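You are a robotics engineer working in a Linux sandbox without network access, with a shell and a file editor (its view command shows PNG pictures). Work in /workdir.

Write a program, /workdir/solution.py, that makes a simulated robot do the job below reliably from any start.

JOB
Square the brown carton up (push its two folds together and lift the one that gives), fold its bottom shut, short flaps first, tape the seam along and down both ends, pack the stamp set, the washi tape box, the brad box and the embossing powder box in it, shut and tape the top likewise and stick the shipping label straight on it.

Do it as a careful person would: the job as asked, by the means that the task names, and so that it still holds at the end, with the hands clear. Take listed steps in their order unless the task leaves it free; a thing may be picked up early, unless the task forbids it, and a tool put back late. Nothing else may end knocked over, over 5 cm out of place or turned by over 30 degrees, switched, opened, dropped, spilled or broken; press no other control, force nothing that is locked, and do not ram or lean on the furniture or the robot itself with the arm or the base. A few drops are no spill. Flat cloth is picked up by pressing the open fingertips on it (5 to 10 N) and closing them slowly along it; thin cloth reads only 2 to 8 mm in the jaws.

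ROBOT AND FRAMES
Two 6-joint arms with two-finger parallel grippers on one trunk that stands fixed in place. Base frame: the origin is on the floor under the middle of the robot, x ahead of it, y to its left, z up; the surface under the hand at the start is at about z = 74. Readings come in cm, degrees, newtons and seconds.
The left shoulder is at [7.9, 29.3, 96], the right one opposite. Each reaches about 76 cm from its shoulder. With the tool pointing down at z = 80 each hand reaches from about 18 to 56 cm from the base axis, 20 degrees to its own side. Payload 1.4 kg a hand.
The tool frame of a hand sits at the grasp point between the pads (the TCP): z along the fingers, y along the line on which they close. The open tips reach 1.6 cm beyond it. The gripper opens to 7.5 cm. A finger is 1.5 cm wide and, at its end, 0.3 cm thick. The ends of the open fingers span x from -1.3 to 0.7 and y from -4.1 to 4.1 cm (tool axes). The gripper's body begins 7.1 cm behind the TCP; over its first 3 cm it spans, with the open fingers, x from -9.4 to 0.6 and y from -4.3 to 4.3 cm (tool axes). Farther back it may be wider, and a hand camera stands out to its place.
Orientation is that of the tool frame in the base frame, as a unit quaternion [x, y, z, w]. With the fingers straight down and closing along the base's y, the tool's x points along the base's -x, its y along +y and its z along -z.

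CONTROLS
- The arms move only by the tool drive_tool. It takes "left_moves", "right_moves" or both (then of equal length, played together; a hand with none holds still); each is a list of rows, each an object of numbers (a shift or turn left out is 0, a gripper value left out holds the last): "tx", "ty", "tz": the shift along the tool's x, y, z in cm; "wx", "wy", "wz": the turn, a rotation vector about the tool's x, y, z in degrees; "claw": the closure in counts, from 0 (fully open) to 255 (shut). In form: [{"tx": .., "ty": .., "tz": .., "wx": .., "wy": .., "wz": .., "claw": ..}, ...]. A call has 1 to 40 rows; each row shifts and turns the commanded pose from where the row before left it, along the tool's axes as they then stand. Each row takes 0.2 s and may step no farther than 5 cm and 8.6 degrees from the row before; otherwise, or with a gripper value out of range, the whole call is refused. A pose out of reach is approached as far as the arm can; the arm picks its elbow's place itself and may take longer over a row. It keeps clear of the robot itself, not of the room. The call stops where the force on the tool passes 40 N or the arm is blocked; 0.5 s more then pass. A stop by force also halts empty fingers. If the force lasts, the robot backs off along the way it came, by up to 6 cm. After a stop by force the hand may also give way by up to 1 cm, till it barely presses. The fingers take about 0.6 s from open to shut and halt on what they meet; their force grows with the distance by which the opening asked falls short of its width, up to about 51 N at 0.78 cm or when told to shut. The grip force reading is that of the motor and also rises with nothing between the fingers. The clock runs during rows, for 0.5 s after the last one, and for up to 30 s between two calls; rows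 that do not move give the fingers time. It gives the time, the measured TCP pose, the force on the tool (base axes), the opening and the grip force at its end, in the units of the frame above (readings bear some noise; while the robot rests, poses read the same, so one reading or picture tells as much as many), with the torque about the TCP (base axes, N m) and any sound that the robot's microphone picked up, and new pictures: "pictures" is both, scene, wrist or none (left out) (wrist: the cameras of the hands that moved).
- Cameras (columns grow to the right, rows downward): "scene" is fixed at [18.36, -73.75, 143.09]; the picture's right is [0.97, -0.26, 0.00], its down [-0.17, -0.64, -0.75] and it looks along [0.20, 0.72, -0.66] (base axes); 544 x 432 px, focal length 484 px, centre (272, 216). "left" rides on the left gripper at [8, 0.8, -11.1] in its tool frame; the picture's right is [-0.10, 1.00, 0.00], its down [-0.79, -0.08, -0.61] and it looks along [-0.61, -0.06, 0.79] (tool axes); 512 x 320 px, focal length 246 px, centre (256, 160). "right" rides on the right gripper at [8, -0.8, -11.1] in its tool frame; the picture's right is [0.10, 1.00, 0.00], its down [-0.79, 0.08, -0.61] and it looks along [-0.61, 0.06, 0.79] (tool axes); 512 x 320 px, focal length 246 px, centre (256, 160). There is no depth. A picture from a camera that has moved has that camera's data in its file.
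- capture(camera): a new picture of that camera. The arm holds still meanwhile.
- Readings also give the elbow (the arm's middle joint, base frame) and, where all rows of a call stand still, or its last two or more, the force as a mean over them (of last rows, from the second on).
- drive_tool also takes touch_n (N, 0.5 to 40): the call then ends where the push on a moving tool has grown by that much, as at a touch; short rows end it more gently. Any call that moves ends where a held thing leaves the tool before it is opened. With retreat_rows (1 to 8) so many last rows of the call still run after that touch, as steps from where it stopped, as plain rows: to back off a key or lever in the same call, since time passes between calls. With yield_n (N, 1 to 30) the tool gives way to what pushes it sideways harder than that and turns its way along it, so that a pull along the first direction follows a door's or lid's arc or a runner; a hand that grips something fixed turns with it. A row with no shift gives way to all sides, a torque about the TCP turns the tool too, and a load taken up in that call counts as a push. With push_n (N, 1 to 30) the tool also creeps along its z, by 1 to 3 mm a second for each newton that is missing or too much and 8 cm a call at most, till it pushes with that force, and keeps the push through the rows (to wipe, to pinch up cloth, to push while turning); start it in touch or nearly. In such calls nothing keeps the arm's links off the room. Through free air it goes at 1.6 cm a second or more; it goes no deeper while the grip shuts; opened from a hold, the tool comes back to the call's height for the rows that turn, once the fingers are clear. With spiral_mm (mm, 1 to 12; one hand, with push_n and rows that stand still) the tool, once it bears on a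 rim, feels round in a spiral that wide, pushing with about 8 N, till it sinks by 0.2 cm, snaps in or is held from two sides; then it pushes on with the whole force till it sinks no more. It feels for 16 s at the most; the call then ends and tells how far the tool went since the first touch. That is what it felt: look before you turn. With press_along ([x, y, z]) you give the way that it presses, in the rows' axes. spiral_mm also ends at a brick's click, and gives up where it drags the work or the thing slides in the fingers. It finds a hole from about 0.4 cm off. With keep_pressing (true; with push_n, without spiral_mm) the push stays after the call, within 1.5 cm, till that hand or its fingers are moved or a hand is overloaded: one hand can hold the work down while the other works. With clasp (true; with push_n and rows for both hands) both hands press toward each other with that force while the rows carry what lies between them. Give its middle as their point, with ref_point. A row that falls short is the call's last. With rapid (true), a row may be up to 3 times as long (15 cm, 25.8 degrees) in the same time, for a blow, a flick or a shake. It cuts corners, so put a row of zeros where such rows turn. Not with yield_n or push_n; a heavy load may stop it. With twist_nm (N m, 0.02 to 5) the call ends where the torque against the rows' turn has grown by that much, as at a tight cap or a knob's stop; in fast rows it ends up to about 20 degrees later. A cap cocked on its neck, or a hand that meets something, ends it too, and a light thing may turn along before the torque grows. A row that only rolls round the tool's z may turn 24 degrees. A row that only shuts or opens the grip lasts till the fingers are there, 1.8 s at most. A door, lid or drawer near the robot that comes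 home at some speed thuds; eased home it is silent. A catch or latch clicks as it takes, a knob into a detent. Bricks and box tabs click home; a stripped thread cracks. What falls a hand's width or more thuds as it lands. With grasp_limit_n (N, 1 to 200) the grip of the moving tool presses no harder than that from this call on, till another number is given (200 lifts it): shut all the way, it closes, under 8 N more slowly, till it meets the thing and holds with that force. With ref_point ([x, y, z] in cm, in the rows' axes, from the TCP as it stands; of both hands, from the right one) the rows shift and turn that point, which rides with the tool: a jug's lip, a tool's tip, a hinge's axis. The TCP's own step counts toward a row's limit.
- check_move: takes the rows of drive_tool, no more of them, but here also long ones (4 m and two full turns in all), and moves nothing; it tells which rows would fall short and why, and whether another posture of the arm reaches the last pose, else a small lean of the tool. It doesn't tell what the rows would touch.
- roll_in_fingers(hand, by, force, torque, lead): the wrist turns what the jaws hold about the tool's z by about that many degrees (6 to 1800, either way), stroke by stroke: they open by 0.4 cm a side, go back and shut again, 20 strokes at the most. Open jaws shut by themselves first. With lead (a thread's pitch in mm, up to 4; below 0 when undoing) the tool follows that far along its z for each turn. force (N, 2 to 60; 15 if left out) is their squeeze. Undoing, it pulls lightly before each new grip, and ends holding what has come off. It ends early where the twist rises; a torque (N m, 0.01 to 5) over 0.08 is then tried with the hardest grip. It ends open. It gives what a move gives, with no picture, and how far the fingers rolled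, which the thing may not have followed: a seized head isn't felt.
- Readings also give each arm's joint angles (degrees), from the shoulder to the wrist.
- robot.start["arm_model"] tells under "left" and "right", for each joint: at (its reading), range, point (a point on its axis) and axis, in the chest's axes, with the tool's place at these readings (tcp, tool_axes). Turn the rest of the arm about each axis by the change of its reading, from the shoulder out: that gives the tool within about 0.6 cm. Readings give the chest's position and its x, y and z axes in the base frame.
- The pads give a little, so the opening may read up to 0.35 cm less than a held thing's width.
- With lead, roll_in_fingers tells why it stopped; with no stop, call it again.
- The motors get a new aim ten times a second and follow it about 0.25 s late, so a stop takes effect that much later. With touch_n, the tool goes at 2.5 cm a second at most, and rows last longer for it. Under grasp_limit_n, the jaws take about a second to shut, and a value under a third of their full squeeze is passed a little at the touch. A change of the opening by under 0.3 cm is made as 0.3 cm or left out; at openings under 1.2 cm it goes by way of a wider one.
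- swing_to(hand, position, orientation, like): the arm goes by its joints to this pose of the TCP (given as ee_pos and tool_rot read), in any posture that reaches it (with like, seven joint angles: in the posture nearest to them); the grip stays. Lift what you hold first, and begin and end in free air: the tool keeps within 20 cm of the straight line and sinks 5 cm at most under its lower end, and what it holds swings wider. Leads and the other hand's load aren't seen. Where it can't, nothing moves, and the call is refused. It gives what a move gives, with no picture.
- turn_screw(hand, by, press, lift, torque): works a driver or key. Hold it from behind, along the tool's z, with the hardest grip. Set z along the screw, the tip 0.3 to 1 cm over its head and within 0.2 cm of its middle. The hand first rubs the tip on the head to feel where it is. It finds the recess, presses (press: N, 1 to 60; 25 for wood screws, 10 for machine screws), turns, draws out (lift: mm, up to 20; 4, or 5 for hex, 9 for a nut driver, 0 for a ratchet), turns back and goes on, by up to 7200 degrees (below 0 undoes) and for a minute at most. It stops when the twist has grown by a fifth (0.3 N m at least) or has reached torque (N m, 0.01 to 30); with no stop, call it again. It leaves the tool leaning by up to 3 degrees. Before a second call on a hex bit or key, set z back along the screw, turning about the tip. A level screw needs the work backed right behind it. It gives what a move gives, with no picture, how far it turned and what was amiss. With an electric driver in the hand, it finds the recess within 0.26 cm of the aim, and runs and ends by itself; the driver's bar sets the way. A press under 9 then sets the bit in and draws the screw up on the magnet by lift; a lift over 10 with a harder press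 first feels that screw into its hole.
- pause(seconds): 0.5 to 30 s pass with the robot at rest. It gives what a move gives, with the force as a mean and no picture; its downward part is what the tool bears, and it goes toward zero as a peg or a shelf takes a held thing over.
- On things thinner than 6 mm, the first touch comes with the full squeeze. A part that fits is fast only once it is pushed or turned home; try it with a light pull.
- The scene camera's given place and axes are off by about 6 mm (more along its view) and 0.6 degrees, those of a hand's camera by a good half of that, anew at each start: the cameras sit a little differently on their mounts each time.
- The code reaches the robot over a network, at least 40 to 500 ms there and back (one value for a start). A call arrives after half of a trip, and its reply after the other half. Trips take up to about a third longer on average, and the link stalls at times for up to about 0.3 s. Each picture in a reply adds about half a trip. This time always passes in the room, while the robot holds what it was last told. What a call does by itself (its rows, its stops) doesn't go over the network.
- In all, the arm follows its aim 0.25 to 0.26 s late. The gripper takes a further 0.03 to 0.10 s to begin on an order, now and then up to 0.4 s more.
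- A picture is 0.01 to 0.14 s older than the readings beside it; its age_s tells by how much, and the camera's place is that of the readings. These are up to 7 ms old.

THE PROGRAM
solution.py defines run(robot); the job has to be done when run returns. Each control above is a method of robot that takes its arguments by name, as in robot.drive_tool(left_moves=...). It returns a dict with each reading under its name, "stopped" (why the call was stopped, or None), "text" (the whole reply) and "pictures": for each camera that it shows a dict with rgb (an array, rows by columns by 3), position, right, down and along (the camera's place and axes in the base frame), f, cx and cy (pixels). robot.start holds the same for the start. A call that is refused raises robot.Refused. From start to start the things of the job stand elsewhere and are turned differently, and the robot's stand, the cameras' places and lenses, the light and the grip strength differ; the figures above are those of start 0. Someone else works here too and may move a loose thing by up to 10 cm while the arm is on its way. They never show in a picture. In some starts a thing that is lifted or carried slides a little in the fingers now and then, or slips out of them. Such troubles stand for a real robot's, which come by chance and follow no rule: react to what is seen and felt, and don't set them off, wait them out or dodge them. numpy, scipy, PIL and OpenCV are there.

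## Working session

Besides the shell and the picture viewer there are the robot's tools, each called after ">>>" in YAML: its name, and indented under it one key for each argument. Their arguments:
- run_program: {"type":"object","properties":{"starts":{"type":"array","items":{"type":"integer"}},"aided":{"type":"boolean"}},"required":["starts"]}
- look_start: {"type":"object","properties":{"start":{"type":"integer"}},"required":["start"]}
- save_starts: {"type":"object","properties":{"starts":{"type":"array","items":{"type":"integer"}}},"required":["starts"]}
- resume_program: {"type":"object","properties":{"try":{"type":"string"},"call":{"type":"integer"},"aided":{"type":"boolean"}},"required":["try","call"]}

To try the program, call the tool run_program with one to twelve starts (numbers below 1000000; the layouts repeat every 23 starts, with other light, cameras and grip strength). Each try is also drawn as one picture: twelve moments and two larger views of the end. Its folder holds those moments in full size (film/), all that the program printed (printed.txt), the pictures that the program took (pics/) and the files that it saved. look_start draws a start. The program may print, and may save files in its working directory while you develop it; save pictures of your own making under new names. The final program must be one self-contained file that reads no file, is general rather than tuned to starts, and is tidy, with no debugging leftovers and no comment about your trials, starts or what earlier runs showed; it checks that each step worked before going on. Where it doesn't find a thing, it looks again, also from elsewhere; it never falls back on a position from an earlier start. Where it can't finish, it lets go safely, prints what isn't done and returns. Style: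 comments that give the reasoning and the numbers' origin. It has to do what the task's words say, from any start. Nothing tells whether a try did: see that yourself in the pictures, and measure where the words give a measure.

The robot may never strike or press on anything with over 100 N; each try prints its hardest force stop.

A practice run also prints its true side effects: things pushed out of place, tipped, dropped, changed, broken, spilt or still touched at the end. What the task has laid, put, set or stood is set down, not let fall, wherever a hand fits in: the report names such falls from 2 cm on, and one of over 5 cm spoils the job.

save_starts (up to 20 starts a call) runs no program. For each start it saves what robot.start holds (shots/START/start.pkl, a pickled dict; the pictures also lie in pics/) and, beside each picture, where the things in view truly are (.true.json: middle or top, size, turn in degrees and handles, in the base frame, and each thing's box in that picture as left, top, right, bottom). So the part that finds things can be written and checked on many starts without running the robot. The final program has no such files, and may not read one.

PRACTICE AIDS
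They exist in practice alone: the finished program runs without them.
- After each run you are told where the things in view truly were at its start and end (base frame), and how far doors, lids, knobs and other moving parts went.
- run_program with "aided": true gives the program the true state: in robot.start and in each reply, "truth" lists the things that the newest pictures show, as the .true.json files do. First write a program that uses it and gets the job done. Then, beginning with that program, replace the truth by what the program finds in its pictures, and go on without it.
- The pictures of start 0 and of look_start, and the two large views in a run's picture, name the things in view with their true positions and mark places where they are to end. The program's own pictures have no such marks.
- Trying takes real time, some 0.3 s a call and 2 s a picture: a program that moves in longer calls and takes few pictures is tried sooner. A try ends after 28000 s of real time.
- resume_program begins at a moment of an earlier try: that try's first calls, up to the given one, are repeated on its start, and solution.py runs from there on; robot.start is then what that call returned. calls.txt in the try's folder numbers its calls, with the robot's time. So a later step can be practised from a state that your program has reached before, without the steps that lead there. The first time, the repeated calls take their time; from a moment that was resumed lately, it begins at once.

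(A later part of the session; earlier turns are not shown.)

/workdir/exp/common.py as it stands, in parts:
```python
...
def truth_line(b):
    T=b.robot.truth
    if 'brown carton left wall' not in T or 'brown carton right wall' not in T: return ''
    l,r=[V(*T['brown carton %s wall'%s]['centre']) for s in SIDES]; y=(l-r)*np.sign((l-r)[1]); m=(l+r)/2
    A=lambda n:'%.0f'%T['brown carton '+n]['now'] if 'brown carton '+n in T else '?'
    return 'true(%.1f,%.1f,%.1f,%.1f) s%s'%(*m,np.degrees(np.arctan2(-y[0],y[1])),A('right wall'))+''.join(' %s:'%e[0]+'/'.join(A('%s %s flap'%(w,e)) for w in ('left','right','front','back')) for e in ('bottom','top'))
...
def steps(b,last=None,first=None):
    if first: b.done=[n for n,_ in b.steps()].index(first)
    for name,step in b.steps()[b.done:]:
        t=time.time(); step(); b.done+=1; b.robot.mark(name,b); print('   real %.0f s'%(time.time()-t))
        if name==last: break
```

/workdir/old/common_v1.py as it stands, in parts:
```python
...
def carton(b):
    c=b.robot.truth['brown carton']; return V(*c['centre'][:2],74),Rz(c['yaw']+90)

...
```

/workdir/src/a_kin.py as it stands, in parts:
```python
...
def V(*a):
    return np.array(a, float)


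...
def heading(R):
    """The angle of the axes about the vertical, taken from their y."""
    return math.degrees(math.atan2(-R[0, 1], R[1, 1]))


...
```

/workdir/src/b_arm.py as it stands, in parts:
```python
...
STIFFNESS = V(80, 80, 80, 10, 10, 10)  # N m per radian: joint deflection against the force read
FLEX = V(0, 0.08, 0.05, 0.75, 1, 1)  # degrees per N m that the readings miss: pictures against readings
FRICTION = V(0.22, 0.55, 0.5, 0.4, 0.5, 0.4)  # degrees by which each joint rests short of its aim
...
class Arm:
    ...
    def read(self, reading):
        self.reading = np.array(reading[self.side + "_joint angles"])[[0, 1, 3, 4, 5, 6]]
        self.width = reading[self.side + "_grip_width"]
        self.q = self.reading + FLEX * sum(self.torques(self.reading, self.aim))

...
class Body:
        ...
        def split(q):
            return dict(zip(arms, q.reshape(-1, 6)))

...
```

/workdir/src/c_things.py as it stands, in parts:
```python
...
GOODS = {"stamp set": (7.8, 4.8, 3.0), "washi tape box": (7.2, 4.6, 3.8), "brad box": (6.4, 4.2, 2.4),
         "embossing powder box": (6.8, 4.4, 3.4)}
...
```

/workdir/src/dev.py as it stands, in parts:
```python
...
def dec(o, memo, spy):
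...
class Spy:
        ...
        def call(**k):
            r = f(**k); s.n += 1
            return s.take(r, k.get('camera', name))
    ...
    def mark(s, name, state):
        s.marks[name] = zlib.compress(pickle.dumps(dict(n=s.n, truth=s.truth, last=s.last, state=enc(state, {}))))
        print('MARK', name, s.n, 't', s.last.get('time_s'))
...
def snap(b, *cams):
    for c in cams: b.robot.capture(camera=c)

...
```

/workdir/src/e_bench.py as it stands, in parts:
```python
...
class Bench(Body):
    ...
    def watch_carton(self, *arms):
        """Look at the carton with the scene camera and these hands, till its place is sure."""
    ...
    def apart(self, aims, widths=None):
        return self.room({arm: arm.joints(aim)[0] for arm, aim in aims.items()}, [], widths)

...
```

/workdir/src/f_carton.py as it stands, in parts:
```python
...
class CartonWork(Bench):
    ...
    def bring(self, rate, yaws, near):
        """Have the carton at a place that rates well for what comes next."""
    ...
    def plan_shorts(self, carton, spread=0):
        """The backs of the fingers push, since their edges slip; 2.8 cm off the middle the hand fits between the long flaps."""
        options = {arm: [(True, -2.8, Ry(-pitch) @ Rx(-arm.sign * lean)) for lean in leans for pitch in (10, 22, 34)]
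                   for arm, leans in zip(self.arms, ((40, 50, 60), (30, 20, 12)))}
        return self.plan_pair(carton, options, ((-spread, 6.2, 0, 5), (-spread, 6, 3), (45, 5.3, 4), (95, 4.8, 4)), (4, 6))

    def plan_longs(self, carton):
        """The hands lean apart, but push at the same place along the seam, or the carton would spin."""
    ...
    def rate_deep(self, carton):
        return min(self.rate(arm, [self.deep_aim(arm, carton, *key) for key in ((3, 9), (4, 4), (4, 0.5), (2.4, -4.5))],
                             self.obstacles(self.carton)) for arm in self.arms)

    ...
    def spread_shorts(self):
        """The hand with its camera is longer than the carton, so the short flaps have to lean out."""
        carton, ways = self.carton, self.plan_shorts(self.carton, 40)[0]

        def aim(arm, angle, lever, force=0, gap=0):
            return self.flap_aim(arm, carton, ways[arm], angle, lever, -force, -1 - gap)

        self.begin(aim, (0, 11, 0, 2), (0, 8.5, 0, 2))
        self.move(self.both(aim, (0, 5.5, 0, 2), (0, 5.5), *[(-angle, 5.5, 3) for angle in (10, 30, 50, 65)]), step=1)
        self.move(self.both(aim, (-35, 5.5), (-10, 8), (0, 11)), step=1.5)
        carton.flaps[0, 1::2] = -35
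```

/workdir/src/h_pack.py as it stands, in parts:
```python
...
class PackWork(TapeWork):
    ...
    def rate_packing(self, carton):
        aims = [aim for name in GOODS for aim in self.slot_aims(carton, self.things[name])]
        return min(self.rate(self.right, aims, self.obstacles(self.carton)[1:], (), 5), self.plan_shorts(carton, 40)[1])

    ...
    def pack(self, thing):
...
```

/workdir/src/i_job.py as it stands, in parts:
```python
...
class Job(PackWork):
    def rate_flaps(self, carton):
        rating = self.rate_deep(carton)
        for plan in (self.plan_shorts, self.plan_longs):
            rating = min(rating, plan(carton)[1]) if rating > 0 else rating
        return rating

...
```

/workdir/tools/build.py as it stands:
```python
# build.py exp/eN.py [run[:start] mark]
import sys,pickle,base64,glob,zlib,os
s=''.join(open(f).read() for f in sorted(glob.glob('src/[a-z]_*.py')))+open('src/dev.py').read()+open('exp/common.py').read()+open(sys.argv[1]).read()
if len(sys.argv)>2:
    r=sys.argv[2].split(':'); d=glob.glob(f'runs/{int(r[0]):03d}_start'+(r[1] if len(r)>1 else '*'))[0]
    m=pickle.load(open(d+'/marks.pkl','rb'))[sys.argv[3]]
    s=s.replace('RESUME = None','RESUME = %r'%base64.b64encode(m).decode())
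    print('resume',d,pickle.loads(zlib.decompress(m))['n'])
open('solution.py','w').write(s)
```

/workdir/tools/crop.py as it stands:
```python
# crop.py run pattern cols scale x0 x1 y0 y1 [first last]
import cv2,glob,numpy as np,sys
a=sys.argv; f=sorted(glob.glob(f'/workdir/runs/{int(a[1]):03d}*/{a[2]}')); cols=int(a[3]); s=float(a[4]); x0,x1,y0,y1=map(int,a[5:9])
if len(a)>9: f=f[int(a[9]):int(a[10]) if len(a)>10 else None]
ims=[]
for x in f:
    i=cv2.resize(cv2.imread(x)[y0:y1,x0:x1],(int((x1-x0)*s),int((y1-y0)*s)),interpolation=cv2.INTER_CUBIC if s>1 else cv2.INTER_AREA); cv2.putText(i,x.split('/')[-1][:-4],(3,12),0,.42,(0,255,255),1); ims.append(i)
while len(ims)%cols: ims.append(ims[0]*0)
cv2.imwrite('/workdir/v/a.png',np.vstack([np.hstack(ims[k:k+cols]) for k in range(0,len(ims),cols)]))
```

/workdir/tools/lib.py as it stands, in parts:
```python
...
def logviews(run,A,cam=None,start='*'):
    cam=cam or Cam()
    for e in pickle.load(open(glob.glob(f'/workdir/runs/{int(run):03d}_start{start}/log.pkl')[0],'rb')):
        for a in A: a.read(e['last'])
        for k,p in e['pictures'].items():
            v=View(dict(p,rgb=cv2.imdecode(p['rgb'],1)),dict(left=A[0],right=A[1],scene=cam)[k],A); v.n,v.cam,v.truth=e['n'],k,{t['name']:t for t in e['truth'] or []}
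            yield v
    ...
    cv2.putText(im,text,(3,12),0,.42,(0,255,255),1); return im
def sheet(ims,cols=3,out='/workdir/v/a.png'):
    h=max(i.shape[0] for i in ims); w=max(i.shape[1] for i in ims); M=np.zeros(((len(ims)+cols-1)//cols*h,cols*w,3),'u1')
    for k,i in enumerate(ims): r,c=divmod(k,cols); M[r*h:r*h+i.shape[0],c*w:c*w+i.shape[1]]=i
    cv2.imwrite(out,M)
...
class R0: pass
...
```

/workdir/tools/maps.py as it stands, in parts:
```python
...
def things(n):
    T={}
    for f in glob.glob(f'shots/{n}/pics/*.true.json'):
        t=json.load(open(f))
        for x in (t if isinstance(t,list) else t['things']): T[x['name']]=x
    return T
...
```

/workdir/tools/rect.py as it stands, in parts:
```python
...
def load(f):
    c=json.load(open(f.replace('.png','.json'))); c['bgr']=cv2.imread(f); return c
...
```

>>> resume_program:
  try: "068_start13"
  call: 221
  aided: true

```text
start 13: the program ran to its end; ended at 703 s after 119 calls; force stops 0; side effects: none; picture: runs/072_start13/film.png
truly, at the start (base frame, cm): brown carton middle [36.8, -6.3, 74.2], turned -91.0 degrees; stamp set middle [31.6, 10.8, 75.5], turned -42.0 degrees; brown carton inside top [32.6, -6.2, 81.3], turned -91.0 degrees; washi tape box middle [28.4, 20.3, 75.9], turned 1.0 degrees; brad box middle [46.5, 8.0, 75.2], turned 86.0 degrees; embossing powder box middle [46.3, 18.0, 75.7], turned 12.0 degrees; shipping label middle [56.2, 17.2, 81.5], turned -87.0 degrees; brown carton left bottom flap middle [28.9, -3.1, 74.8], turned to 0.0 degrees (shut 90.0, open 0.0); brown carton front bottom flap middle [28.4, -6.1, 74.2], turned to 0.0 degrees (shut 90.0, open 0.0); brown carton back bottom flap middle [28.1, -20.1, 75.1], turned to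 0.0 degrees (shut 90.0, open 0.0); brown carton left wall middle [36.9, -3.3, 74.8], turned to 2.0 degrees (shut 90.0, open 0.0); brown carton right bottom flap middle [28.4, -23.1, 74.4], turned to -0.0 degrees (shut 90.0, open 0.0); brown carton back wall middle [36.5, -20.3, 75.1], turned to 178.0 degrees (shut 90.0, open 0.0); brown carton right wall middle [36.4, -23.3, 74.4], turned to 2.0 degrees (shut 90.0, open 0.0); brown carton left top flap middle [44.9, -3.5, 74.8], turned to 0.0 degrees (shut 90.0, open 0.0); brown carton front top flap middle [45.2, -6.5, 74.2], turned to 0.0 degrees (shut 90.0, open 0.0)
truly, at the end (base frame, cm): brown carton middle [46.9, -14.4, 79.0], turned -95.0 degrees; stamp set middle [31.6, 11.0, 75.5], turned -40.0 degrees; brown carton inside top [39.7, -13.8, 74.8], turned -95.0 degrees; washi tape box middle [28.4, 20.3, 75.9], turned 1.0 degrees; brad box middle [46.5, 8.0, 75.2], turned 86.0 degrees; embossing powder box middle [46.3, 18.0, 75.7], turned 12.0 degrees; shipping label middle [56.2, 17.2, 81.5], turned -87.0 degrees; brown carton back top flap middle [32.7, -13.0, 87.4], turned to 1.3 degrees (shut 90.0, open 0.0); brown carton left top flap middle [40.7, -3.6, 87.0], turned to 0.9 degrees (shut 90.0, open 0.0); brown carton right top flap middle [38.8, -23.8, 87.0], turned to -0.0 degrees (shut 90.0, open 0.0); brown carton front top flap middle [46.9, -14.4, 87.4], turned to -0.4 degrees (shut 90.0, open 0.0); brown carton left wall middle [40.7, -3.5, 79.0], turned to 90.5 degrees (shut 90.0, open 0.0); brown carton back wall middle [32.6, -12.9, 79.0], turned to 89.5 degrees (shut 90.0, open 0.0); brown carton right wall middle [38.8, -23.8, 79.0], turned to 90.5 degrees (shut 90.0, open 0.0); brown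 carton left bottom flap middle [40.3, -7.1, 74.9], turned to 95.0 degrees (shut 90.0, open 0.0); brown carton right bottom flap middle [39.2, -20.3, 75.0], turned to 96.9 degrees (shut 90.0, open 0.0)
truly, parts that move: brown carton left bottom flap turns from 90 (shut) to 0 (open) degrees: 0 at the start, 0 to 96.8 on the way, 95 at the end; brown carton front bottom flap turns from 90 (shut) to 0 (open) degrees: 0 at the start, 0 to 90.9 on the way, 90.7 at the end; brown carton back bottom flap turns from 90 (shut) to 0 (open) degrees: 0 at the start, 0 to 90.7 on the way, 90.5 at the end; brown carton left wall turns from 90 (shut) to 0 (open) degrees: 2 at the start, 2 to 90.6 on the way, 90.5 at the end; brown carton right bottom flap turns from 90 (shut) to 0 (open) degrees: -0 at the start, -0 to 99.4 on the way, 96.9 at the end; brown carton back wall turns from 90 (shut) to 0 (open) degrees: 178 at the start, 89.4 to 178 on the way, 89.5 at the end; brown carton right wall turns from 90 (shut) to 0 (open) degrees: 2 at the start, 2 to 90.6 on the way, 90.5 at the end; brown carton left top flap turns from 90 (shut) to 0 (open) degrees: 0 at the start, 0 to 1 on the way, 0.9 at the end
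#226 confirm tape  [0.1 -0.0 -0.1] 0.93 
#234 seize tape  2.2 [0.0 0.0 0.0] 
#242 gun [46.6 -41.1 108.5] [-0.4 0.0 -0.3 -0.0 -0.2 0.0] 3.0 4 centre off [0.3 -0.0 0.5] handle off [0.3 -0.0 0.8]
#246 watch C(44.0,-18.1,34.6 s90) 0.34 true(43.6,-18.1,85.9,34.4) s91 b:96/99/53/53 t:1/-0/1/1
#250 check C(44.0,-18.4,34.3 s90) 0.37 1 
#251 press [-0.0 -0.0 0.2] 
#255 roll (-11.5 -6 20 4) [0.3 -12.0 -6.2] 
   >>#256 ['heard: rip, rip']
#256 roll (-12.0 -0.5 20 3.5 -1) [0.2 -12.1 -0.6] 
   >>#257 ['heard: rip']
#257 roll (-12.0 0.2 20 3 -0.5) [0.1 -11.6 0.8] 
#258 roll (-12.0 0.8 20 3 -0.5) [-0.7 -8.7 1.9] 
   >>#259 ['heard: rip, rip']
#259 roll (-3.5 1.9 5 1 4.5) [-0.2 -2.7 1.7] 
#260 press [-0.3 -0.0 -0.4] 
#262 press [-0.2 0.3 -0.1] 
   >>#263 ['heard: rip, rip, rip']
#263 roll (9.5 1.9 -55 1 3.5) [0.3 10.0 1.5] 
   >>#264 ['heard: rip']
#264 roll (10.0 1.6 -55 0.5 3) [0.3 10.3 1.4] 
#265 roll (10.7 1.6 -55 0.5 3) [0.5 11.7 0.4] 
#266 roll (11.7 -0.7 -55 -2) [0.7 12.0 -0.4] 
   >>#267 ['heard: rip, rip, rip']
#267 roll (12.0 -6.5 -55 -4.5 1) [0.1 11.7 -6.4] 
   >>#268 ['heard: snap']
#268 roll (15.5 5 -25) [0.3 15.8 5.2] 
#269 press [0.1 0.1 -0.3] 
MARK taped1 276 t 570.0
   real 87 s
#281 watch C(44.2,-18.4,35.5 s90) 0.28 true(44.2,-18.2,85.9,35.6) s90 b:96/99/91/91 t:1/-0/-0/1
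#285 bring -40.4 C(40.0,-14.0,-5.0 s90) 4.0 
#289 check C(44.3,-18.9,35.5 s90) 0.35 0.99 
#292 clamp 21.1 ((38 15 0) (30 45 0)) [-0.2 0.3 0.1] [0.0 -0.1 -0.4] 
#295 carried true(40.2,-13.8,87.0,-5.9) s90 b:96/99/91/91 t:1/-0/-0/1
#302 watch C(40.0,-13.7,-6.4 s90) 0.31 true(40.0,-13.7,85.9,-6.5) s90 b:96/99/91/91 t:1/-0/-0/1
#307 check C(40.3,-13.8,-5.9 s90) 0.28 1.1 
#311 clamp 20.8 ((38 65 0) (38 65 0)) [-0.0 -0.1 0.2] [-0.1 -0.1 0.0] 
#314 carried true(36.8,-13.5,84.8,-5.6) s90 b:96/99/91/90 t:1/-0/-0/2
#321 watch C(39.8,-14.1,-6.0 s90) 0.37 true(39.7,-13.7,81.3,-5.9) s90 b:96/99/91/90 t:1/-0/-0/1
#326 check C(40.0,-13.7,-5.6 s90) 0.34 0.97 
#330 clamp 20.8 ((38 55 0) (38 55 0)) [0.0 -0.1 0.3] [-0.1 -0.1 0.2] 
#333 carried true(37.8,-13.5,81.4,-5.9) s90 b:95/99/91/90 t:1/-0/-0/1
#340 watch C(40.1,-14.0,-5.5 s90) 0.39 true(39.8,-13.7,79.0,-5.3) s90 b:95/97/91/90 t:1/-0/-0/1
MARK over 340 t 702.2
   real 76 s
```

```bash
cd /workdir && cat > tools/pics.py <<'E'
# pics.py run cols scale call[:cam] ...   (pictures by call number from log.pkl)
import sys,glob,pickle,cv2,numpy as np
r=sys.argv[1].split(':'); L=pickle.load(open(glob.glob(f'/workdir/runs/{int(r[0]):03d}_start'+(r[1] if len(r)>1 else '*')+'/log.pkl')[0],'rb'))
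cols=int(sys.argv[2]); s=float(sys.argv[3]); ims=[]
if len(sys.argv)==4: print(' '.join('%d%s'%(e['n'],k[0]) for e in L for k in e['pictures'])); sys.exit()
for a in sys.argv[4:]:
    n,*c=a.split(':'); lo,hi=(n.split('-')*2)[:2]
    for e in L:
        for k,p in e['pictures'].items():
            if int(lo)<=e['n']<=int(hi) and (not c or k[0] in c[0]):
                i=cv2.imdecode(p['rgb'],1)[...,::-1]; i=cv2.resize(i,None,fx=s,fy=s,interpolation=cv2.INTER_CUBIC if s>1 else cv2.INTER_AREA).copy()
                cv2.putText(i,'%d %s'%(e['n'],k),(3,12),0,.42,(0,255,255),1); ims.append(i)
h=max(i.shape[0] for i in ims); w=max(i.shape[1] for i in ims); M=np.zeros(((len(ims)+cols-1)//cols*h,cols*w,3),'u1')
for k,i in enumerate(ims): r,c=divmod(k,cols); M[r*h:r*h+i.shape[0],c*w:c*w+i.shape[1]]=i
cv2.imwrite('/workdir/v/a.png',M)
E
python tools/pics.py 72 2 1; python tools/pics.py 72 2 1 278-284:lr 338-340:lr; mkdir -p bak; cp -r src bak/src_072
```

```text
0s 223r 224s 226r 238s 240l 242l 245l 246s 248s 249l 250r 278l 280r 281s 283l 287s 288l 289r 294s 295l 299l 301r 302s 305s 306l 307r 313s 314l 318l 320r 321s 324s 325l 326r 332s 333l 337l 339r 340s
```

View /workdir/v/a.png

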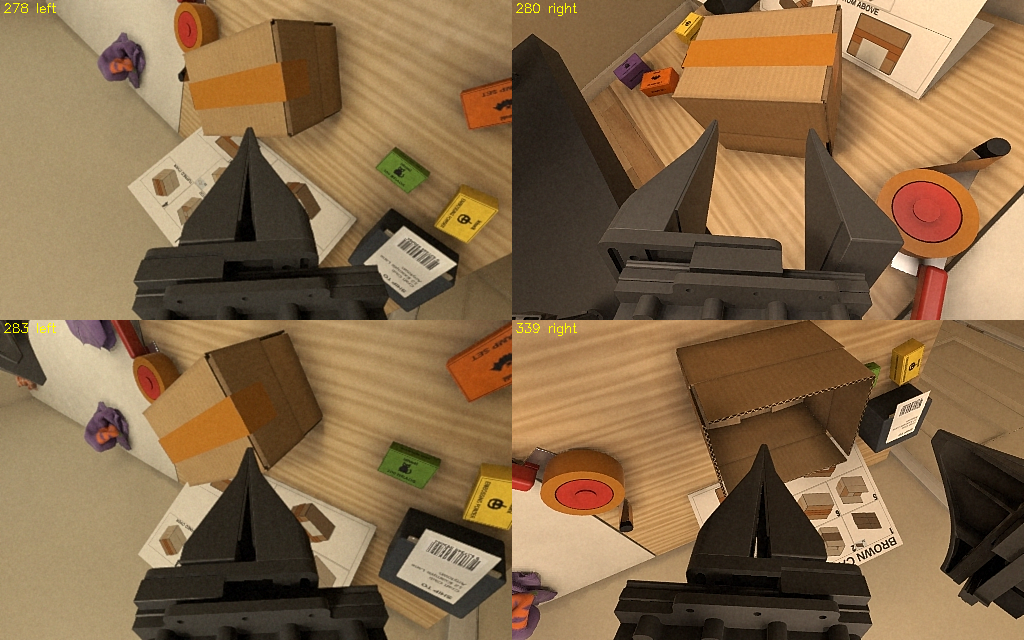

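```bash
cd /workdir && cat > exp/e26.py <<'E'
QUIET=('pair','check','press','clamp','carried')
def main(b):
    b.bring(lambda c: min(b.rate_packing(c), b.rate_flaps(c)), (15, 25, 5), V(41, -14))
    b.robot.mark('brought',b)
    b.spread_shorts()
    b.watch_carton(*b.arms)
    b.robot.mark('spread',b)
    for name in GOODS:
        b.pack(b.things[name]); snap(b,'right','scene'); t=b.robot.truth[name]; c=b.carton
        print(name, c.R.T@(V(*t['centre'])-c.p), t['yaw']-heading(c.R), t.get('tilt'), truth_line(b))
        b.robot.mark(name[:5],b)
E
python tools/build.py exp/e26.py 72 over
```

```text
resume runs/072_start13 340
```

>>> resume_program:
  try: "072_start13"
  call: 340
  aided: true

```text
start 13: the program ran to its end; ended at 1066 s after 210 calls; force stops 0; side effects: none; picture: runs/073_start13/film.png
truly, at the start (base frame, cm): brown carton middle [36.8, -6.3, 74.2], turned -91.0 degrees; stamp set middle [31.6, 10.8, 75.5], turned -42.0 degrees; brown carton inside top [32.6, -6.2, 81.3], turned -91.0 degrees; washi tape box middle [28.4, 20.3, 75.9], turned 1.0 degrees; brad box middle [46.5, 8.0, 75.2], turned 86.0 degrees; embossing powder box middle [46.3, 18.0, 75.7], turned 12.0 degrees; shipping label middle [56.2, 17.2, 81.5], turned -87.0 degrees; brown carton left bottom flap middle [28.9, -3.1, 74.8], turned to 0.0 degrees (shut 90.0, open 0.0); brown carton front bottom flap middle [28.4, -6.1, 74.2], turned to 0.0 degrees (shut 90.0, open 0.0); brown carton back bottom flap middle [28.1, -20.1, 75.1], turned to 0.0 degrees (shut 90.0, open 0.0); brown carton left wall middle [36.9, -3.3, 74.8], turned to 2.0 degrees (shut 90.0, open 0.0); brown carton right bottom flap middle [28.4, -23.1, 74.4], turned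 to -0.0 degrees (shut 90.0, open 0.0); brown carton back wall middle [36.5, -20.3, 75.1], turned to 178.0 degrees (shut 90.0, open 0.0); brown carton right wall middle [36.4, -23.3, 74.4], turned to 2.0 degrees (shut 90.0, open 0.0); brown carton left top flap middle [44.9, -3.5, 74.8], turned to 0.0 degrees (shut 90.0, open 0.0); brown carton front top flap middle [45.2, -6.5, 74.2], turned to 0.0 degrees (shut 90.0, open 0.0)
truly, at the end (base frame, cm): brown carton middle [48.6, -12.0, 79.0], turned -74.0 degrees; stamp set middle [46.3, -18.3, 76.2], turned 106.0 degrees; brown carton inside top [41.7, -14.0, 74.8], turned -74.0 degrees; washi tape box middle [38.2, -14.0, 76.5], turned 107.0 degrees; brad box middle [41.3, -20.3, 75.9], turned 109.0 degrees; embossing powder box middle [44.0, -11.2, 76.4], turned 106.0 degrees; shipping label middle [56.2, 17.2, 81.5], turned -87.0 degrees; brown carton front top flap middle [48.5, -12.0, 87.4], turned to 1.1 degrees (shut 90.0, open 0.0); brown carton back top flap middle [34.7, -15.9, 87.4], turned to -0.4 degrees (shut 90.0, open 0.0); brown carton right top flap middle [44.9, -25.2, 86.6], turned to -25.7 degrees (shut 90.0, open 0.0); brown carton left top flap middle [38.4, -2.8, 86.7], turned to -24.1 degrees (shut 90.0, open 0.0); brown carton back wall middle [34.8, -15.9, 79.0], turned to 89.5 degrees (shut 90.0, open 0.0); brown carton right wall middle [44.5, -23.7, 79.0], turned to 90.5 degrees (shut 90.0, open 0.0); brown carton left wall middle [38.8, -4.2, 79.0], turned to 90.5 degrees (shut 90.0, open 0.0); brown carton front bottom flap middle [45.2, -13.0, 74.2], turned to 90.4 degrees (shut 90.0, open 0.0); brown carton back bottom flap middle [38.2, -14.9, 74.2], turned to 90.2 degrees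 (shut 90.0, open 0.0)
truly, parts that move: brown carton left bottom flap turns from 90 (shut) to 0 (open) degrees: 0 at the start, 0 to 96.8 on the way, 90.1 at the end; brown carton front bottom flap turns from 90 (shut) to 0 (open) degrees: 0 at the start, 0 to 90.9 on the way, 90.4 at the end; brown carton back bottom flap turns from 90 (shut) to 0 (open) degrees: 0 at the start, 0 to 90.7 on the way, 90.2 at the end; brown carton left wall turns from 90 (shut) to 0 (open) degrees: 2 at the start, 2 to 90.6 on the way, 90.5 at the end; brown carton right bottom flap turns from 90 (shut) to 0 (open) degrees: -0 at the start, -0 to 99.4 on the way, 90.2 at the end; brown carton back wall turns from 90 (shut) to 0 (open) degrees: 178 at the start, 89.4 to 178 on the way, 89.5 at the end; brown carton right wall turns from 90 (shut) to 0 (open) degrees: 2 at the start, 2 to 90.6 on the way, 90.5 at the end; brown carton left top flap turns from 90 (shut) to 0 (open) degrees: 0 at the start, -52.4 to 1 on the way, -24.1 at the end
#340 bring -11.5 C(42.0,-14.0,15.0 s90) 3.1 
#358 watch C(42.1,-14.2,15.0 s90) 0.42 true(41.8,-13.8,79.0,15.1) s90 b:95/97/91/90 t:1/-0/-0/1
MARK brought 358 t 732.1
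#371 watch C(42.3,-14.3,15.9 s90) 0.37 true(41.8,-14.0,79.0,15.9) s90 b:95/97/91/90 t:-24/-26/-0/1
MARK spread 371 t 756.0
#375 relay stamp [31.9 11.0 -40.6] 164 8 (left ((0 0 0) 3.1) ([27.3 11.0 -60.0] 0)) 3.2 
#377 confirm stamp [-0.0 -0.1 -0.2] 0.97 
#382 seize stamp 4.8 [0.1 -0.0 -0.2] 
#397 confirm stamp [-0.1 0.3 0.6] 0.65 
#401 seize stamp 4.8 [-0.0 0.0 -0.1] 
#409 slot stamp [-0.3 0.1 0.2] 
stamp set [ 2.34 -4.96 -2.65] 91.07932525661272 4 true(41.9,-13.9,79.0,15.7) s90 b:94/94/91/90 t:-24/-26/-0/1
MARK stamp 413 t 830.7
#417 relay washi [28.7 20.1 -0.1] 210 8 (left ((0 0 0) 2.7) ([29.8 13.5 -60.0] 0)) 3.7 
#419 confirm washi [-0.1 0.1 0.5] 0.93 
#422 seize washi 4.4 [-0.1 -0.0 0.2] 
#436 confirm washi [0.1 0.1 0.0] 0.76 
#442 seize washi 4.4 [-0.1 -0.1 0.1] 
#450 slot washi [0.1 0.1 0.3] 
washi tape box [-3.06  1.26 -2.45] 91.07932525661272 7 true(41.9,-13.9,79.0,15.7) s90 b:92/93/91/90 t:-24/-26/-1/0
MARK washi 454 t 903.0
#458 relay brad  [46.8 7.7 -94.2] 166 3 (left ((-30 0 0) 1.1) ([39.8 8.5 -30.0] 0)) 2.1 
#460 confirm brad  [-0.1 -0.1 0.6] 0.96 
#465 seize brad  4.1 [0.1 -0.1 -0.1] 
#481 confirm brad  [-0.1 0.2 -0.9] 0.99 
#489 seize brad  4.1 [0.1 -0.1 -0.2] 
#497 slot brad  [2.3 0.6 3.1] 
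brad box [-2.51 -5.55 -3.15] 93.07932525661272 0 true(41.7,-13.9,79.0,16.0) s90 b:92/90/90/90 t:-24/-26/1/-0
MARK brad  501 t 982.3
#505 relay embos [46.7 17.7 11.9] 191 8 (left ((-45 0 0) 4.0) ([32.3 11.0 -60.0] 0)) 3.4 
#507 confirm embos [-0.0 0.2 -0.5] 0.98 
#513 seize embos 4.2 [0.1 0.1 0.0] 
#529 confirm embos [-0.0 0.2 0.7] 0.98 
#538 seize embos 4.2 [0.0 -0.1 -0.2] 
#546 slot embos [-0.3 -0.2 -0.0] 
embossing powder box [ 2.49  2.49 -2.75] 90.07932525661272 5 true(41.6,-13.9,79.0,16.3) s90 b:90/90/90/90 t:-24/-26/1/-0
MARK embos 550 t 1065.6
```

```bash
cd /workdir && python tools/pics.py 73 2 1 411-413 452-454:r 492-501:r 549-550; ls runs/073_start13/film; grep -n "" runs/073_start13/calls.txt | sed -n '496,502p'
```

```text
00_435s.png
01_513s.png
02_605s.png
03_672s.png
04_720s.png
05_757s.png
06_817s.png
07_863s.png
08_907s.png
09_968s.png
10_1023s.png
11_1066s.png
496:496 973.8 s drive_tool
497:497 977.8 s drive_tool
498:498 978.9 s drive_tool
499:499 982.3 s drive_tool
500:500 982.5 s capture
501:501 982.9 s capture
502:502 985.5 s drive_tool
```

View /workdir/v/a.png

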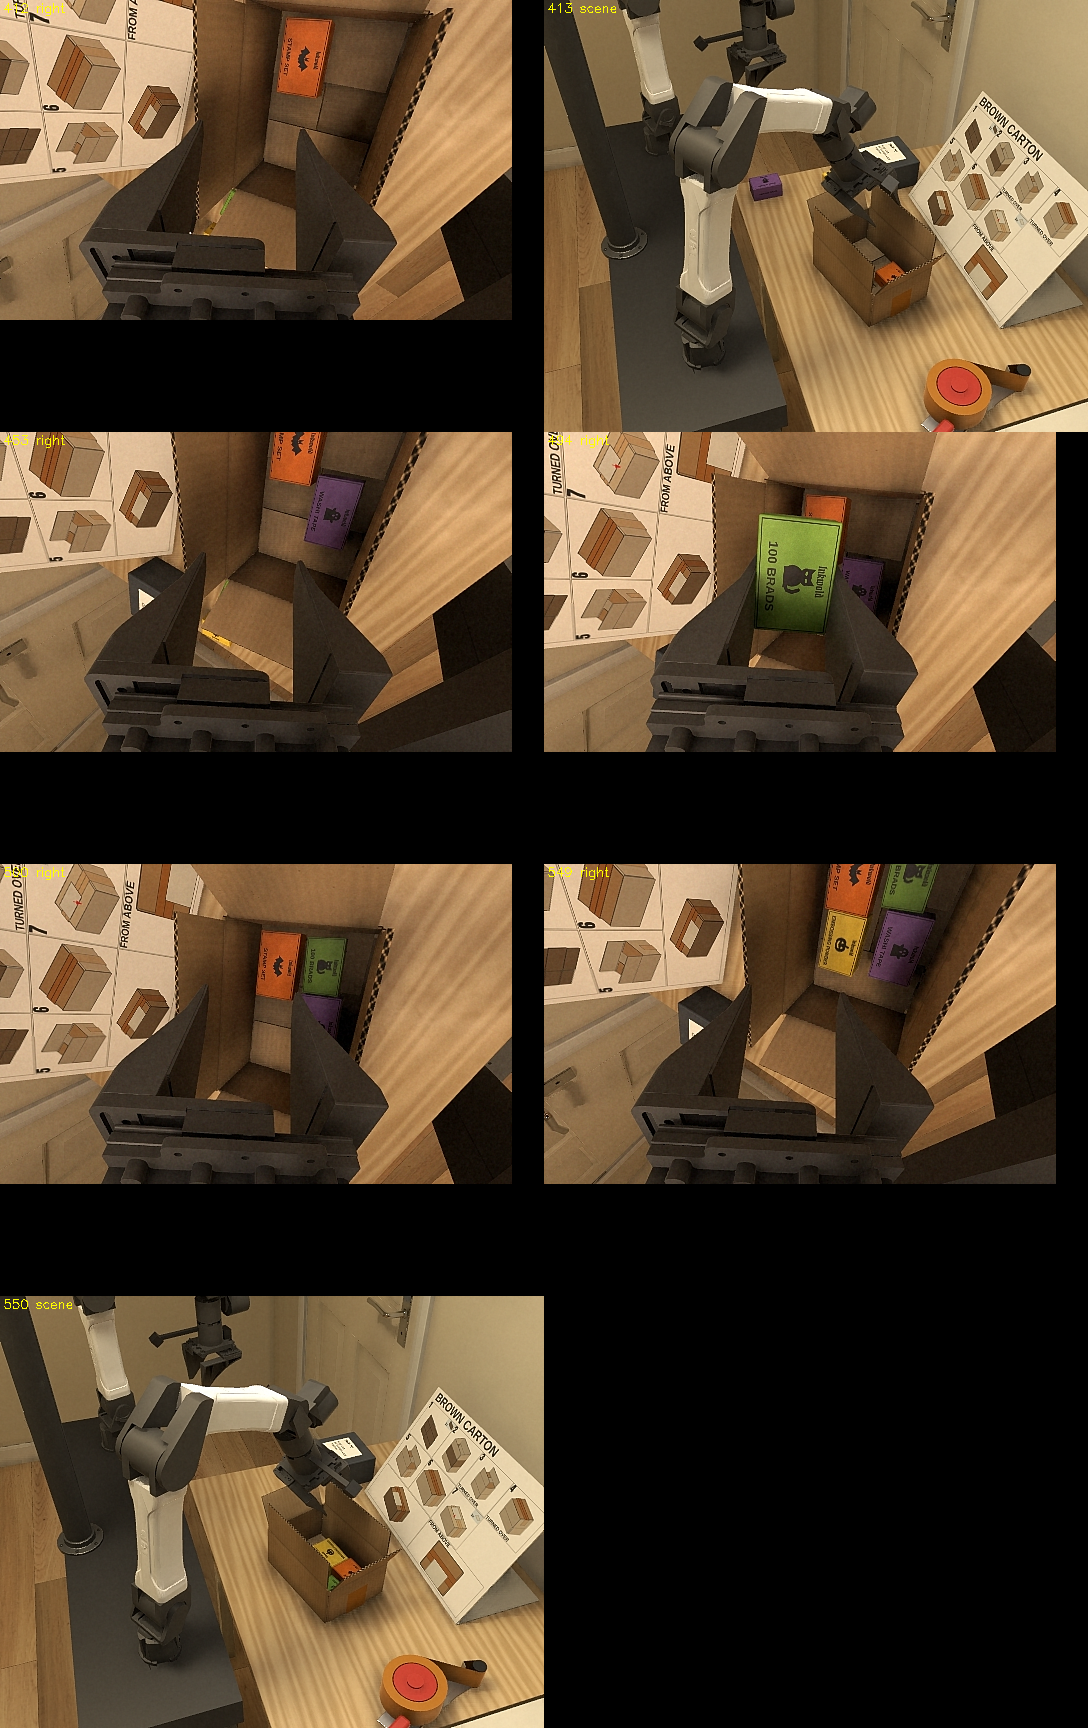

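```bash
cd /workdir && cat > exp/e27.py <<'E'
QUIET=('check','press','clamp','carried','confirm','seize')
def main(b):
    steps(b,'labelled','shorts2')
    b.watch_carton(*b.arms)
E
python tools/build.py exp/e27.py 73 embos
```

```text
resume runs/073_start13 550
```

>>> resume_program:
  try: "073_start13"
  call: 550
  aided: true

```text
start 13: the program ran to its end; ended at 1077 s after 3 calls; force stops 0; side effects: none; picture: runs/074_start13/film.png
truly, at the start (base frame, cm): brown carton middle [36.8, -6.3, 74.2], turned -91.0 degrees; stamp set middle [31.6, 10.8, 75.5], turned -42.0 degrees; brown carton inside top [32.6, -6.2, 81.3], turned -91.0 degrees; washi tape box middle [28.4, 20.3, 75.9], turned 1.0 degrees; brad box middle [46.5, 8.0, 75.2], turned 86.0 degrees; embossing powder box middle [46.3, 18.0, 75.7], turned 12.0 degrees; shipping label middle [56.2, 17.2, 81.5], turned -87.0 degrees; brown carton left bottom flap middle [28.9, -3.1, 74.8], turned to 0.0 degrees (shut 90.0, open 0.0); brown carton front bottom flap middle [28.4, -6.1, 74.2], turned to 0.0 degrees (shut 90.0, open 0.0); brown carton back bottom flap middle [28.1, -20.1, 75.1], turned to 0.0 degrees (shut 90.0, open 0.0); brown carton left wall middle [36.9, -3.3, 74.8], turned to 2.0 degrees (shut 90.0, open 0.0); brown carton right bottom flap middle [28.4, -23.1, 74.4], turned to -0.0 degrees (shut 90.0, open 0.0); brown carton back wall middle [36.5, -20.3, 75.1], turned to 178.0 degrees (shut 90.0, open 0.0); brown carton right wall middle [36.4, -23.3, 74.4], turned to 2.0 degrees (shut 90.0, open 0.0); brown carton left top flap middle [44.9, -3.5, 74.8], turned to 0.0 degrees (shut 90.0, open 0.0); brown carton front top flap middle [45.2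, -6.5, 74.2], turned to 0.0 degrees (shut 90.0, open 0.0)
truly, at the end (base frame, cm): brown carton middle [48.6, -12.0, 79.0], turned -74.0 degrees; stamp set middle [46.3, -18.3, 76.2], turned 106.0 degrees; brown carton inside top [41.7, -14.0, 74.8], turned -74.0 degrees; washi tape box middle [38.2, -14.0, 76.5], turned 107.0 degrees; brad box middle [41.3, -20.3, 75.9], turned 109.0 degrees; embossing powder box middle [44.0, -11.2, 76.4], turned 106.0 degrees; shipping label middle [56.2, 17.2, 81.5], turned -87.0 degrees; brown carton front top flap middle [48.5, -12.0, 87.4], turned to 1.1 degrees (shut 90.0, open 0.0); brown carton back top flap middle [34.7, -15.9, 87.4], turned to -0.4 degrees (shut 90.0, open 0.0); brown carton right top flap middle [44.9, -25.2, 86.6], turned to -25.7 degrees (shut 90.0, open 0.0); brown carton left top flap middle [38.4, -2.8, 86.7], turned to -24.1 degrees (shut 90.0, open 0.0); brown carton back wall middle [34.8, -15.9, 79.0], turned to 89.5 degrees (shut 90.0, open 0.0); brown carton right wall middle [44.5, -23.7, 79.0], turned to 90.5 degrees (shut 90.0, open 0.0); brown carton left wall middle [38.8, -4.2, 79.0], turned to 90.5 degrees (shut 90.0, open 0.0); brown carton front bottom flap middle [45.2, -13.0, 74.2], turned to 90.4 degrees (shut 90.0, open 0.0); brown carton back bottom flap middle [38.2, -14.9, 74.2], turned to 90.2 degrees (shut 90.0, open 0.0)
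truly, parts that move: brown carton left bottom flap turns from 90 (shut) to 0 (open) degrees: 0 at the start, 0 to 95 on the way, 90.1 at the end; brown carton front bottom flap turns from 90 (shut) to 0 (open) degrees: 0 at the start, 0 to 90.7 on the way, 90.4 at the end; brown carton back bottom flap turns from 90 (shut) to 0 (open) degrees: 0 at the start, 0 to 90.4 on the way, 90.2 at the end; brown carton left wall turns from 90 (shut) to 0 (open) degrees: 2 at the start, 2 to 90.5 on the way, 90.5 at the end; brown carton right bottom flap turns from 90 (shut) to 0 (open) degrees: -0 at the start, -0 to 96.9 on the way, 90.1 at the end; brown carton back wall turns from 90 (shut) to 0 (open) degrees: 178 at the start, 89.5 to 178 on the way, 89.5 at the end; brown carton right wall turns from 90 (shut) to 0 (open) degrees: 2 at the start, 2 to 90.5 on the way, 90.5 at the end; brown carton left top flap turns from 90 (shut) to 0 (open) degrees: 0 at the start, -52.4 to 0.9 on the way, -24.1 at the end
#550 bring -1.1 C(48.0,-18.0,25.0 s90) -0.042 
n.py", line 2206, in steps
    t=time.time(); step(); b.done+=1; b.robot.mark(name,b); print('   real %.0f s'%(time.time()-t))
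                   ~~~~^^
  File "solution.py", line 2094, in <lambda>
    ("shorts2", lambda: self.shut_shorts(142)), ("longs2", self.shut_longs), ("placed2", self.place_for_tape),
                        ~~~~~~~~~~~~~~~~^^^^^
  File "solution.py", line 2064, in shut_shorts
    self.bring(self.rate_flaps, (15, 25, 5), V(41, -14))
    ~~~~~~~~~~^^^^^^^^^^^^^^^^^^^^^^^^^^^^^^^^^^^^^^^^^^
  File "solution.py", line 1474, in bring
    raise Trouble("no place for the carton where the hands have room")
<run_path>.Trouble: no place for the carton where the hands have room
```

```bash
cd /workdir && cat >> tools/lib.py <<'E'
def load(run,mark,start='*'):
    exec(open('/workdir/exp/common.py').read(),globals())
    d=pickle.loads(zlib.decompress(pickle.load(open(glob.glob(f'/workdir/runs/{int(run):03d}_start{start}/marks.pkl')[0],'rb'))[mark]))
    r=R0(); r.truth=d['truth']; r.n=d['n']
    return dec(d['state'],{},r)
E
sed -i 's/return self.room({arm: arm.joints(aim)\[0\] for arm, aim in aims.items()}, \[\], widths)/return self.room({arm: arm.joints(aim)[0] for arm, aim in aims.items()}, [], widths or dict.fromkeys(aims, 0))/' src/e_bench.py
python - <<'E'
exec(open('/workdir/tools/lib.py').read())
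b=load(73,'embos'); c=b.carton
print(b.rate_deep(c), b.plan_shorts(c)[1], b.plan_longs(c)[1])
E
python tools/build.py exp/e27.py 73 embos
```

```text
4.0 3.456102776349387 3.087932573888998
resume runs/073_start13 550
```

```bash
cd /workdir && sed -i 's/carton.flaps\[0, 1::2\] = -35/carton.flaps[0, 1::2] = -26/' src/f_carton.py && cat > exp/e27.py <<'E'
QUIET=('check','press','clamp','carried','confirm','seize')
def main(b):
    b.carton.flaps[0,1::2]=-26
    steps(b,'labelled','shorts2')
    b.watch_carton(*b.arms)
E
python tools/build.py exp/e27.py 73 embos
```

```text
resume runs/073_start13 550
```

>>> resume_program:
  try: "073_start13"
  call: 550
  aided: true

```text
start 13: the program ran to its end; ended at 1125 s after 44 calls; force stops 0; side effects: order box right top is still touched; order box left top is still touched; picture: runs/075_start13/film.png
truly, at the start (base frame, cm): brown carton middle [36.8, -6.3, 74.2], turned -91.0 degrees; stamp set middle [31.6, 10.8, 75.5], turned -42.0 degrees; brown carton inside top [32.6, -6.2, 81.3], turned -91.0 degrees; washi tape box middle [28.4, 20.3, 75.9], turned 1.0 degrees; brad box middle [46.5, 8.0, 75.2], turned 86.0 degrees; embossing powder box middle [46.3, 18.0, 75.7], turned 12.0 degrees; shipping label middle [56.2, 17.2, 81.5], turned -87.0 degrees; brown carton left bottom flap middle [28.9, -3.1, 74.8], turned to 0.0 degrees (shut 90.0, open 0.0); brown carton front bottom flap middle [28.4, -6.1, 74.2], turned to 0.0 degrees (shut 90.0, open 0.0); brown carton back bottom flap middle [28.1, -20.1, 75.1], turned to 0.0 degrees (shut 90.0, open 0.0); brown carton left wall middle [36.9, -3.3, 74.8], turned to 2.0 degrees (shut 90.0, open 0.0); brown carton right bottom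 flap middle [28.4, -23.1, 74.4], turned to -0.0 degrees (shut 90.0, open 0.0); brown carton back wall middle [36.5, -20.3, 75.1], turned to 178.0 degrees (shut 90.0, open 0.0); brown carton right wall middle [36.4, -23.3, 74.4], turned to 2.0 degrees (shut 90.0, open 0.0); brown carton left top flap middle [44.9, -3.5, 74.8], turned to 0.0 degrees (shut 90.0, open 0.0); brown carton front top flap middle [45.2, -6.5, 74.2], turned to 0.0 degrees (shut 90.0, open 0.0)
truly, at the end (base frame, cm): brown carton middle [48.2, -10.5, 79.0], turned -77.0 degrees; embossing powder box middle [43.7, -9.5, 76.3], turned 103.0 degrees; shipping label middle [56.2, 17.2, 81.5], turned -87.0 degrees; brown carton right top flap middle [42.8, -18.6, 83.0], turned to 96.9 degrees (shut 90.0, open 0.0); brown carton back top flap middle [34.2, -13.7, 87.4], turned to -0.4 degrees (shut 90.0, open 0.0); brown carton right wall middle [43.6, -22.0, 79.0], turned to 90.5 degrees (shut 90.0, open 0.0); brown carton left top flap middle [38.9, -2.5, 87.0], turned to 5.5 degrees (shut 90.0, open 0.0); brown carton back wall middle [34.2, -13.7, 79.0], turned to 89.5 degrees (shut 90.0, open 0.0); brown carton front top flap middle [48.2, -10.5, 87.4], turned to 1.1 degrees (shut 90.0, open 0.0); brown carton left wall middle [38.9, -2.2, 79.0], turned to 90.5 degrees (shut 90.0, open 0.0); brown carton left bottom flap middle [39.7, -5.7, 74.5], turned to 89.9 degrees (shut 90.0, open 0.0); red tape gun middle [42.9, -47.6, 76.9], turned 27.0 degrees; carton leaflet middle [70.8, -12.6, 87.3], turned -89.0 degrees; label feeder middle [58.8, 17.3, 77.7], turned -87.0 degrees
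truly, parts that move: brown carton left bottom flap turns from 90 (shut) to 0 (open) degrees: 0 at the start, 0 to 90.1 on the way, 89.9 at the end; brown carton front bottom flap turns from 90 (shut) to 0 (open) degrees: 0 at the start, 0 to 90.4 on the way, 90.4 at the end; brown carton back bottom flap turns from 90 (shut) to 0 (open) degrees: 0 at the start, 0 to 90.2 on the way, 90.2 at the end; brown carton left wall turns from 90 (shut) to 0 (open) degrees: 2 at the start, 2 to 90.5 on the way, 90.5 at the end; brown carton right bottom flap turns from 90 (shut) to 0 (open) degrees: -0 at the start, -0 to 90.1 on the way, 90.1 at the end; brown carton back wall turns from 90 (shut) to 0 (open) degrees: 178 at the start, 89.5 to 178 on the way, 89.5 at the end; brown carton right wall turns from 90 (shut) to 0 (open) degrees: 2 at the start, 2 to 90.5 on the way, 90.5 at the end; brown carton left top flap turns from 90 (shut) to 0 (open) degrees: 0 at the start, -24.1 to 5.5 on the way, 5.5 at the end
#550 ways ([-39.9 -9.6 -3.5] [19.9 -9.9 1.7]) -2.8 3.5 
#560 pair right 3.5 (8.8 5.9) -0.28 [-0.5 0.8 -0.2] 
#561 pair right 3.5 (25.4 5.9) -0.35 [-0.4 0.4 -0.2] 
#562 pair right 3.5 (38.6 5.8) -0.39 [-0.4 0.1 -0.0] 
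#565 pair left 3.5 (13.5 7.4) 0.92 [0.0 -1.0 1.2] 
#566 pair left 3.5 (29.3 6.3) 0.98 [-0.1 -0.5 0.3] 
#567 pair left 3.5 (43.0 5.3) 0.99 [-0.2 0.1 -0.4] 
#568 pair left 3.5 (55.1 5.7) 0.97 [-0.1 -0.1 0.0] 
#571 pair right 3.5 (52.8 5.4) -0.07 [-0.3 -0.3 0.0] 
#572 pair right 3.5 (57.4 5.3) -0.045 [-0.3 -0.5 0.5] 
#573 pair right 3.5 (61.6 5.3) -0.076 [-0.3 -0.5 0.5] 
#574 pair right 3.5 (64.7 5.2) -0.076 [-0.2 -0.5 0.6] 
#575 pair right 4.2 (68.9 5.1) -0.0096 [-0.2 -0.4 0.5] 
#578 pair left 3.5 (66.8 5.6) 0.0062 [-0.2 0.1 0.7] 
#579 pair left 3.5 (70.3 5.6) -0.016 [-0.1 -0.0 0.8] 
#585 flat ((70.7 6.1) (84.1 5.2)) true(41.2,-12.1,79.0,13.4) s90 b:90/90/90/90 t:5/81/1/-0
#588 flat ((70.9 6.1) (89.5 5.2)) true(41.2,-12.1,79.0,13.4) s90 b:90/90/90/90 t:5/91/1/-0
#591 flat ((71.0 6.2) (92.3 5.2)) true(41.2,-12.1,79.0,13.4) s90 b:90/90/90/90 t:6/97/1/-0
~~^^^^^^^^^^^^^^^^^^^^^^^^
  File "solution.py", line 2206, in steps
    t=time.time(); step(); b.done+=1; b.robot.mark(name,b); print('   real %.0f s'%(time.time()-t))
                   ~~~~^^
  File "solution.py", line 2094, in <lambda>
    ("shorts2", lambda: self.shut_shorts(142)), ("longs2", self.shut_longs), ("placed2", self.place_for_tape),
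                        ~~~~~~~~~~~~~~~~^^^^^
  File "solution.py", line 2065, in shut_shorts
    self.fold_pair(self.plan_shorts(self.carton), 3.5, 1)
    ~~~~~~~~~~~~~~^^^^^^^^^^^^^^^^^^^^^^^^^^^^^^^^^^^^^^^
  File "solution.py", line 1583, in fold_pair
    raise Trouble("the flaps do not lie down")
<run_path>.Trouble: the flaps do not lie down
```

```bash
cd /workdir && python tools/crop.py 75 'film/*' 4 1.6 290 490 120 330 1 9
```

```text
(no output)
```

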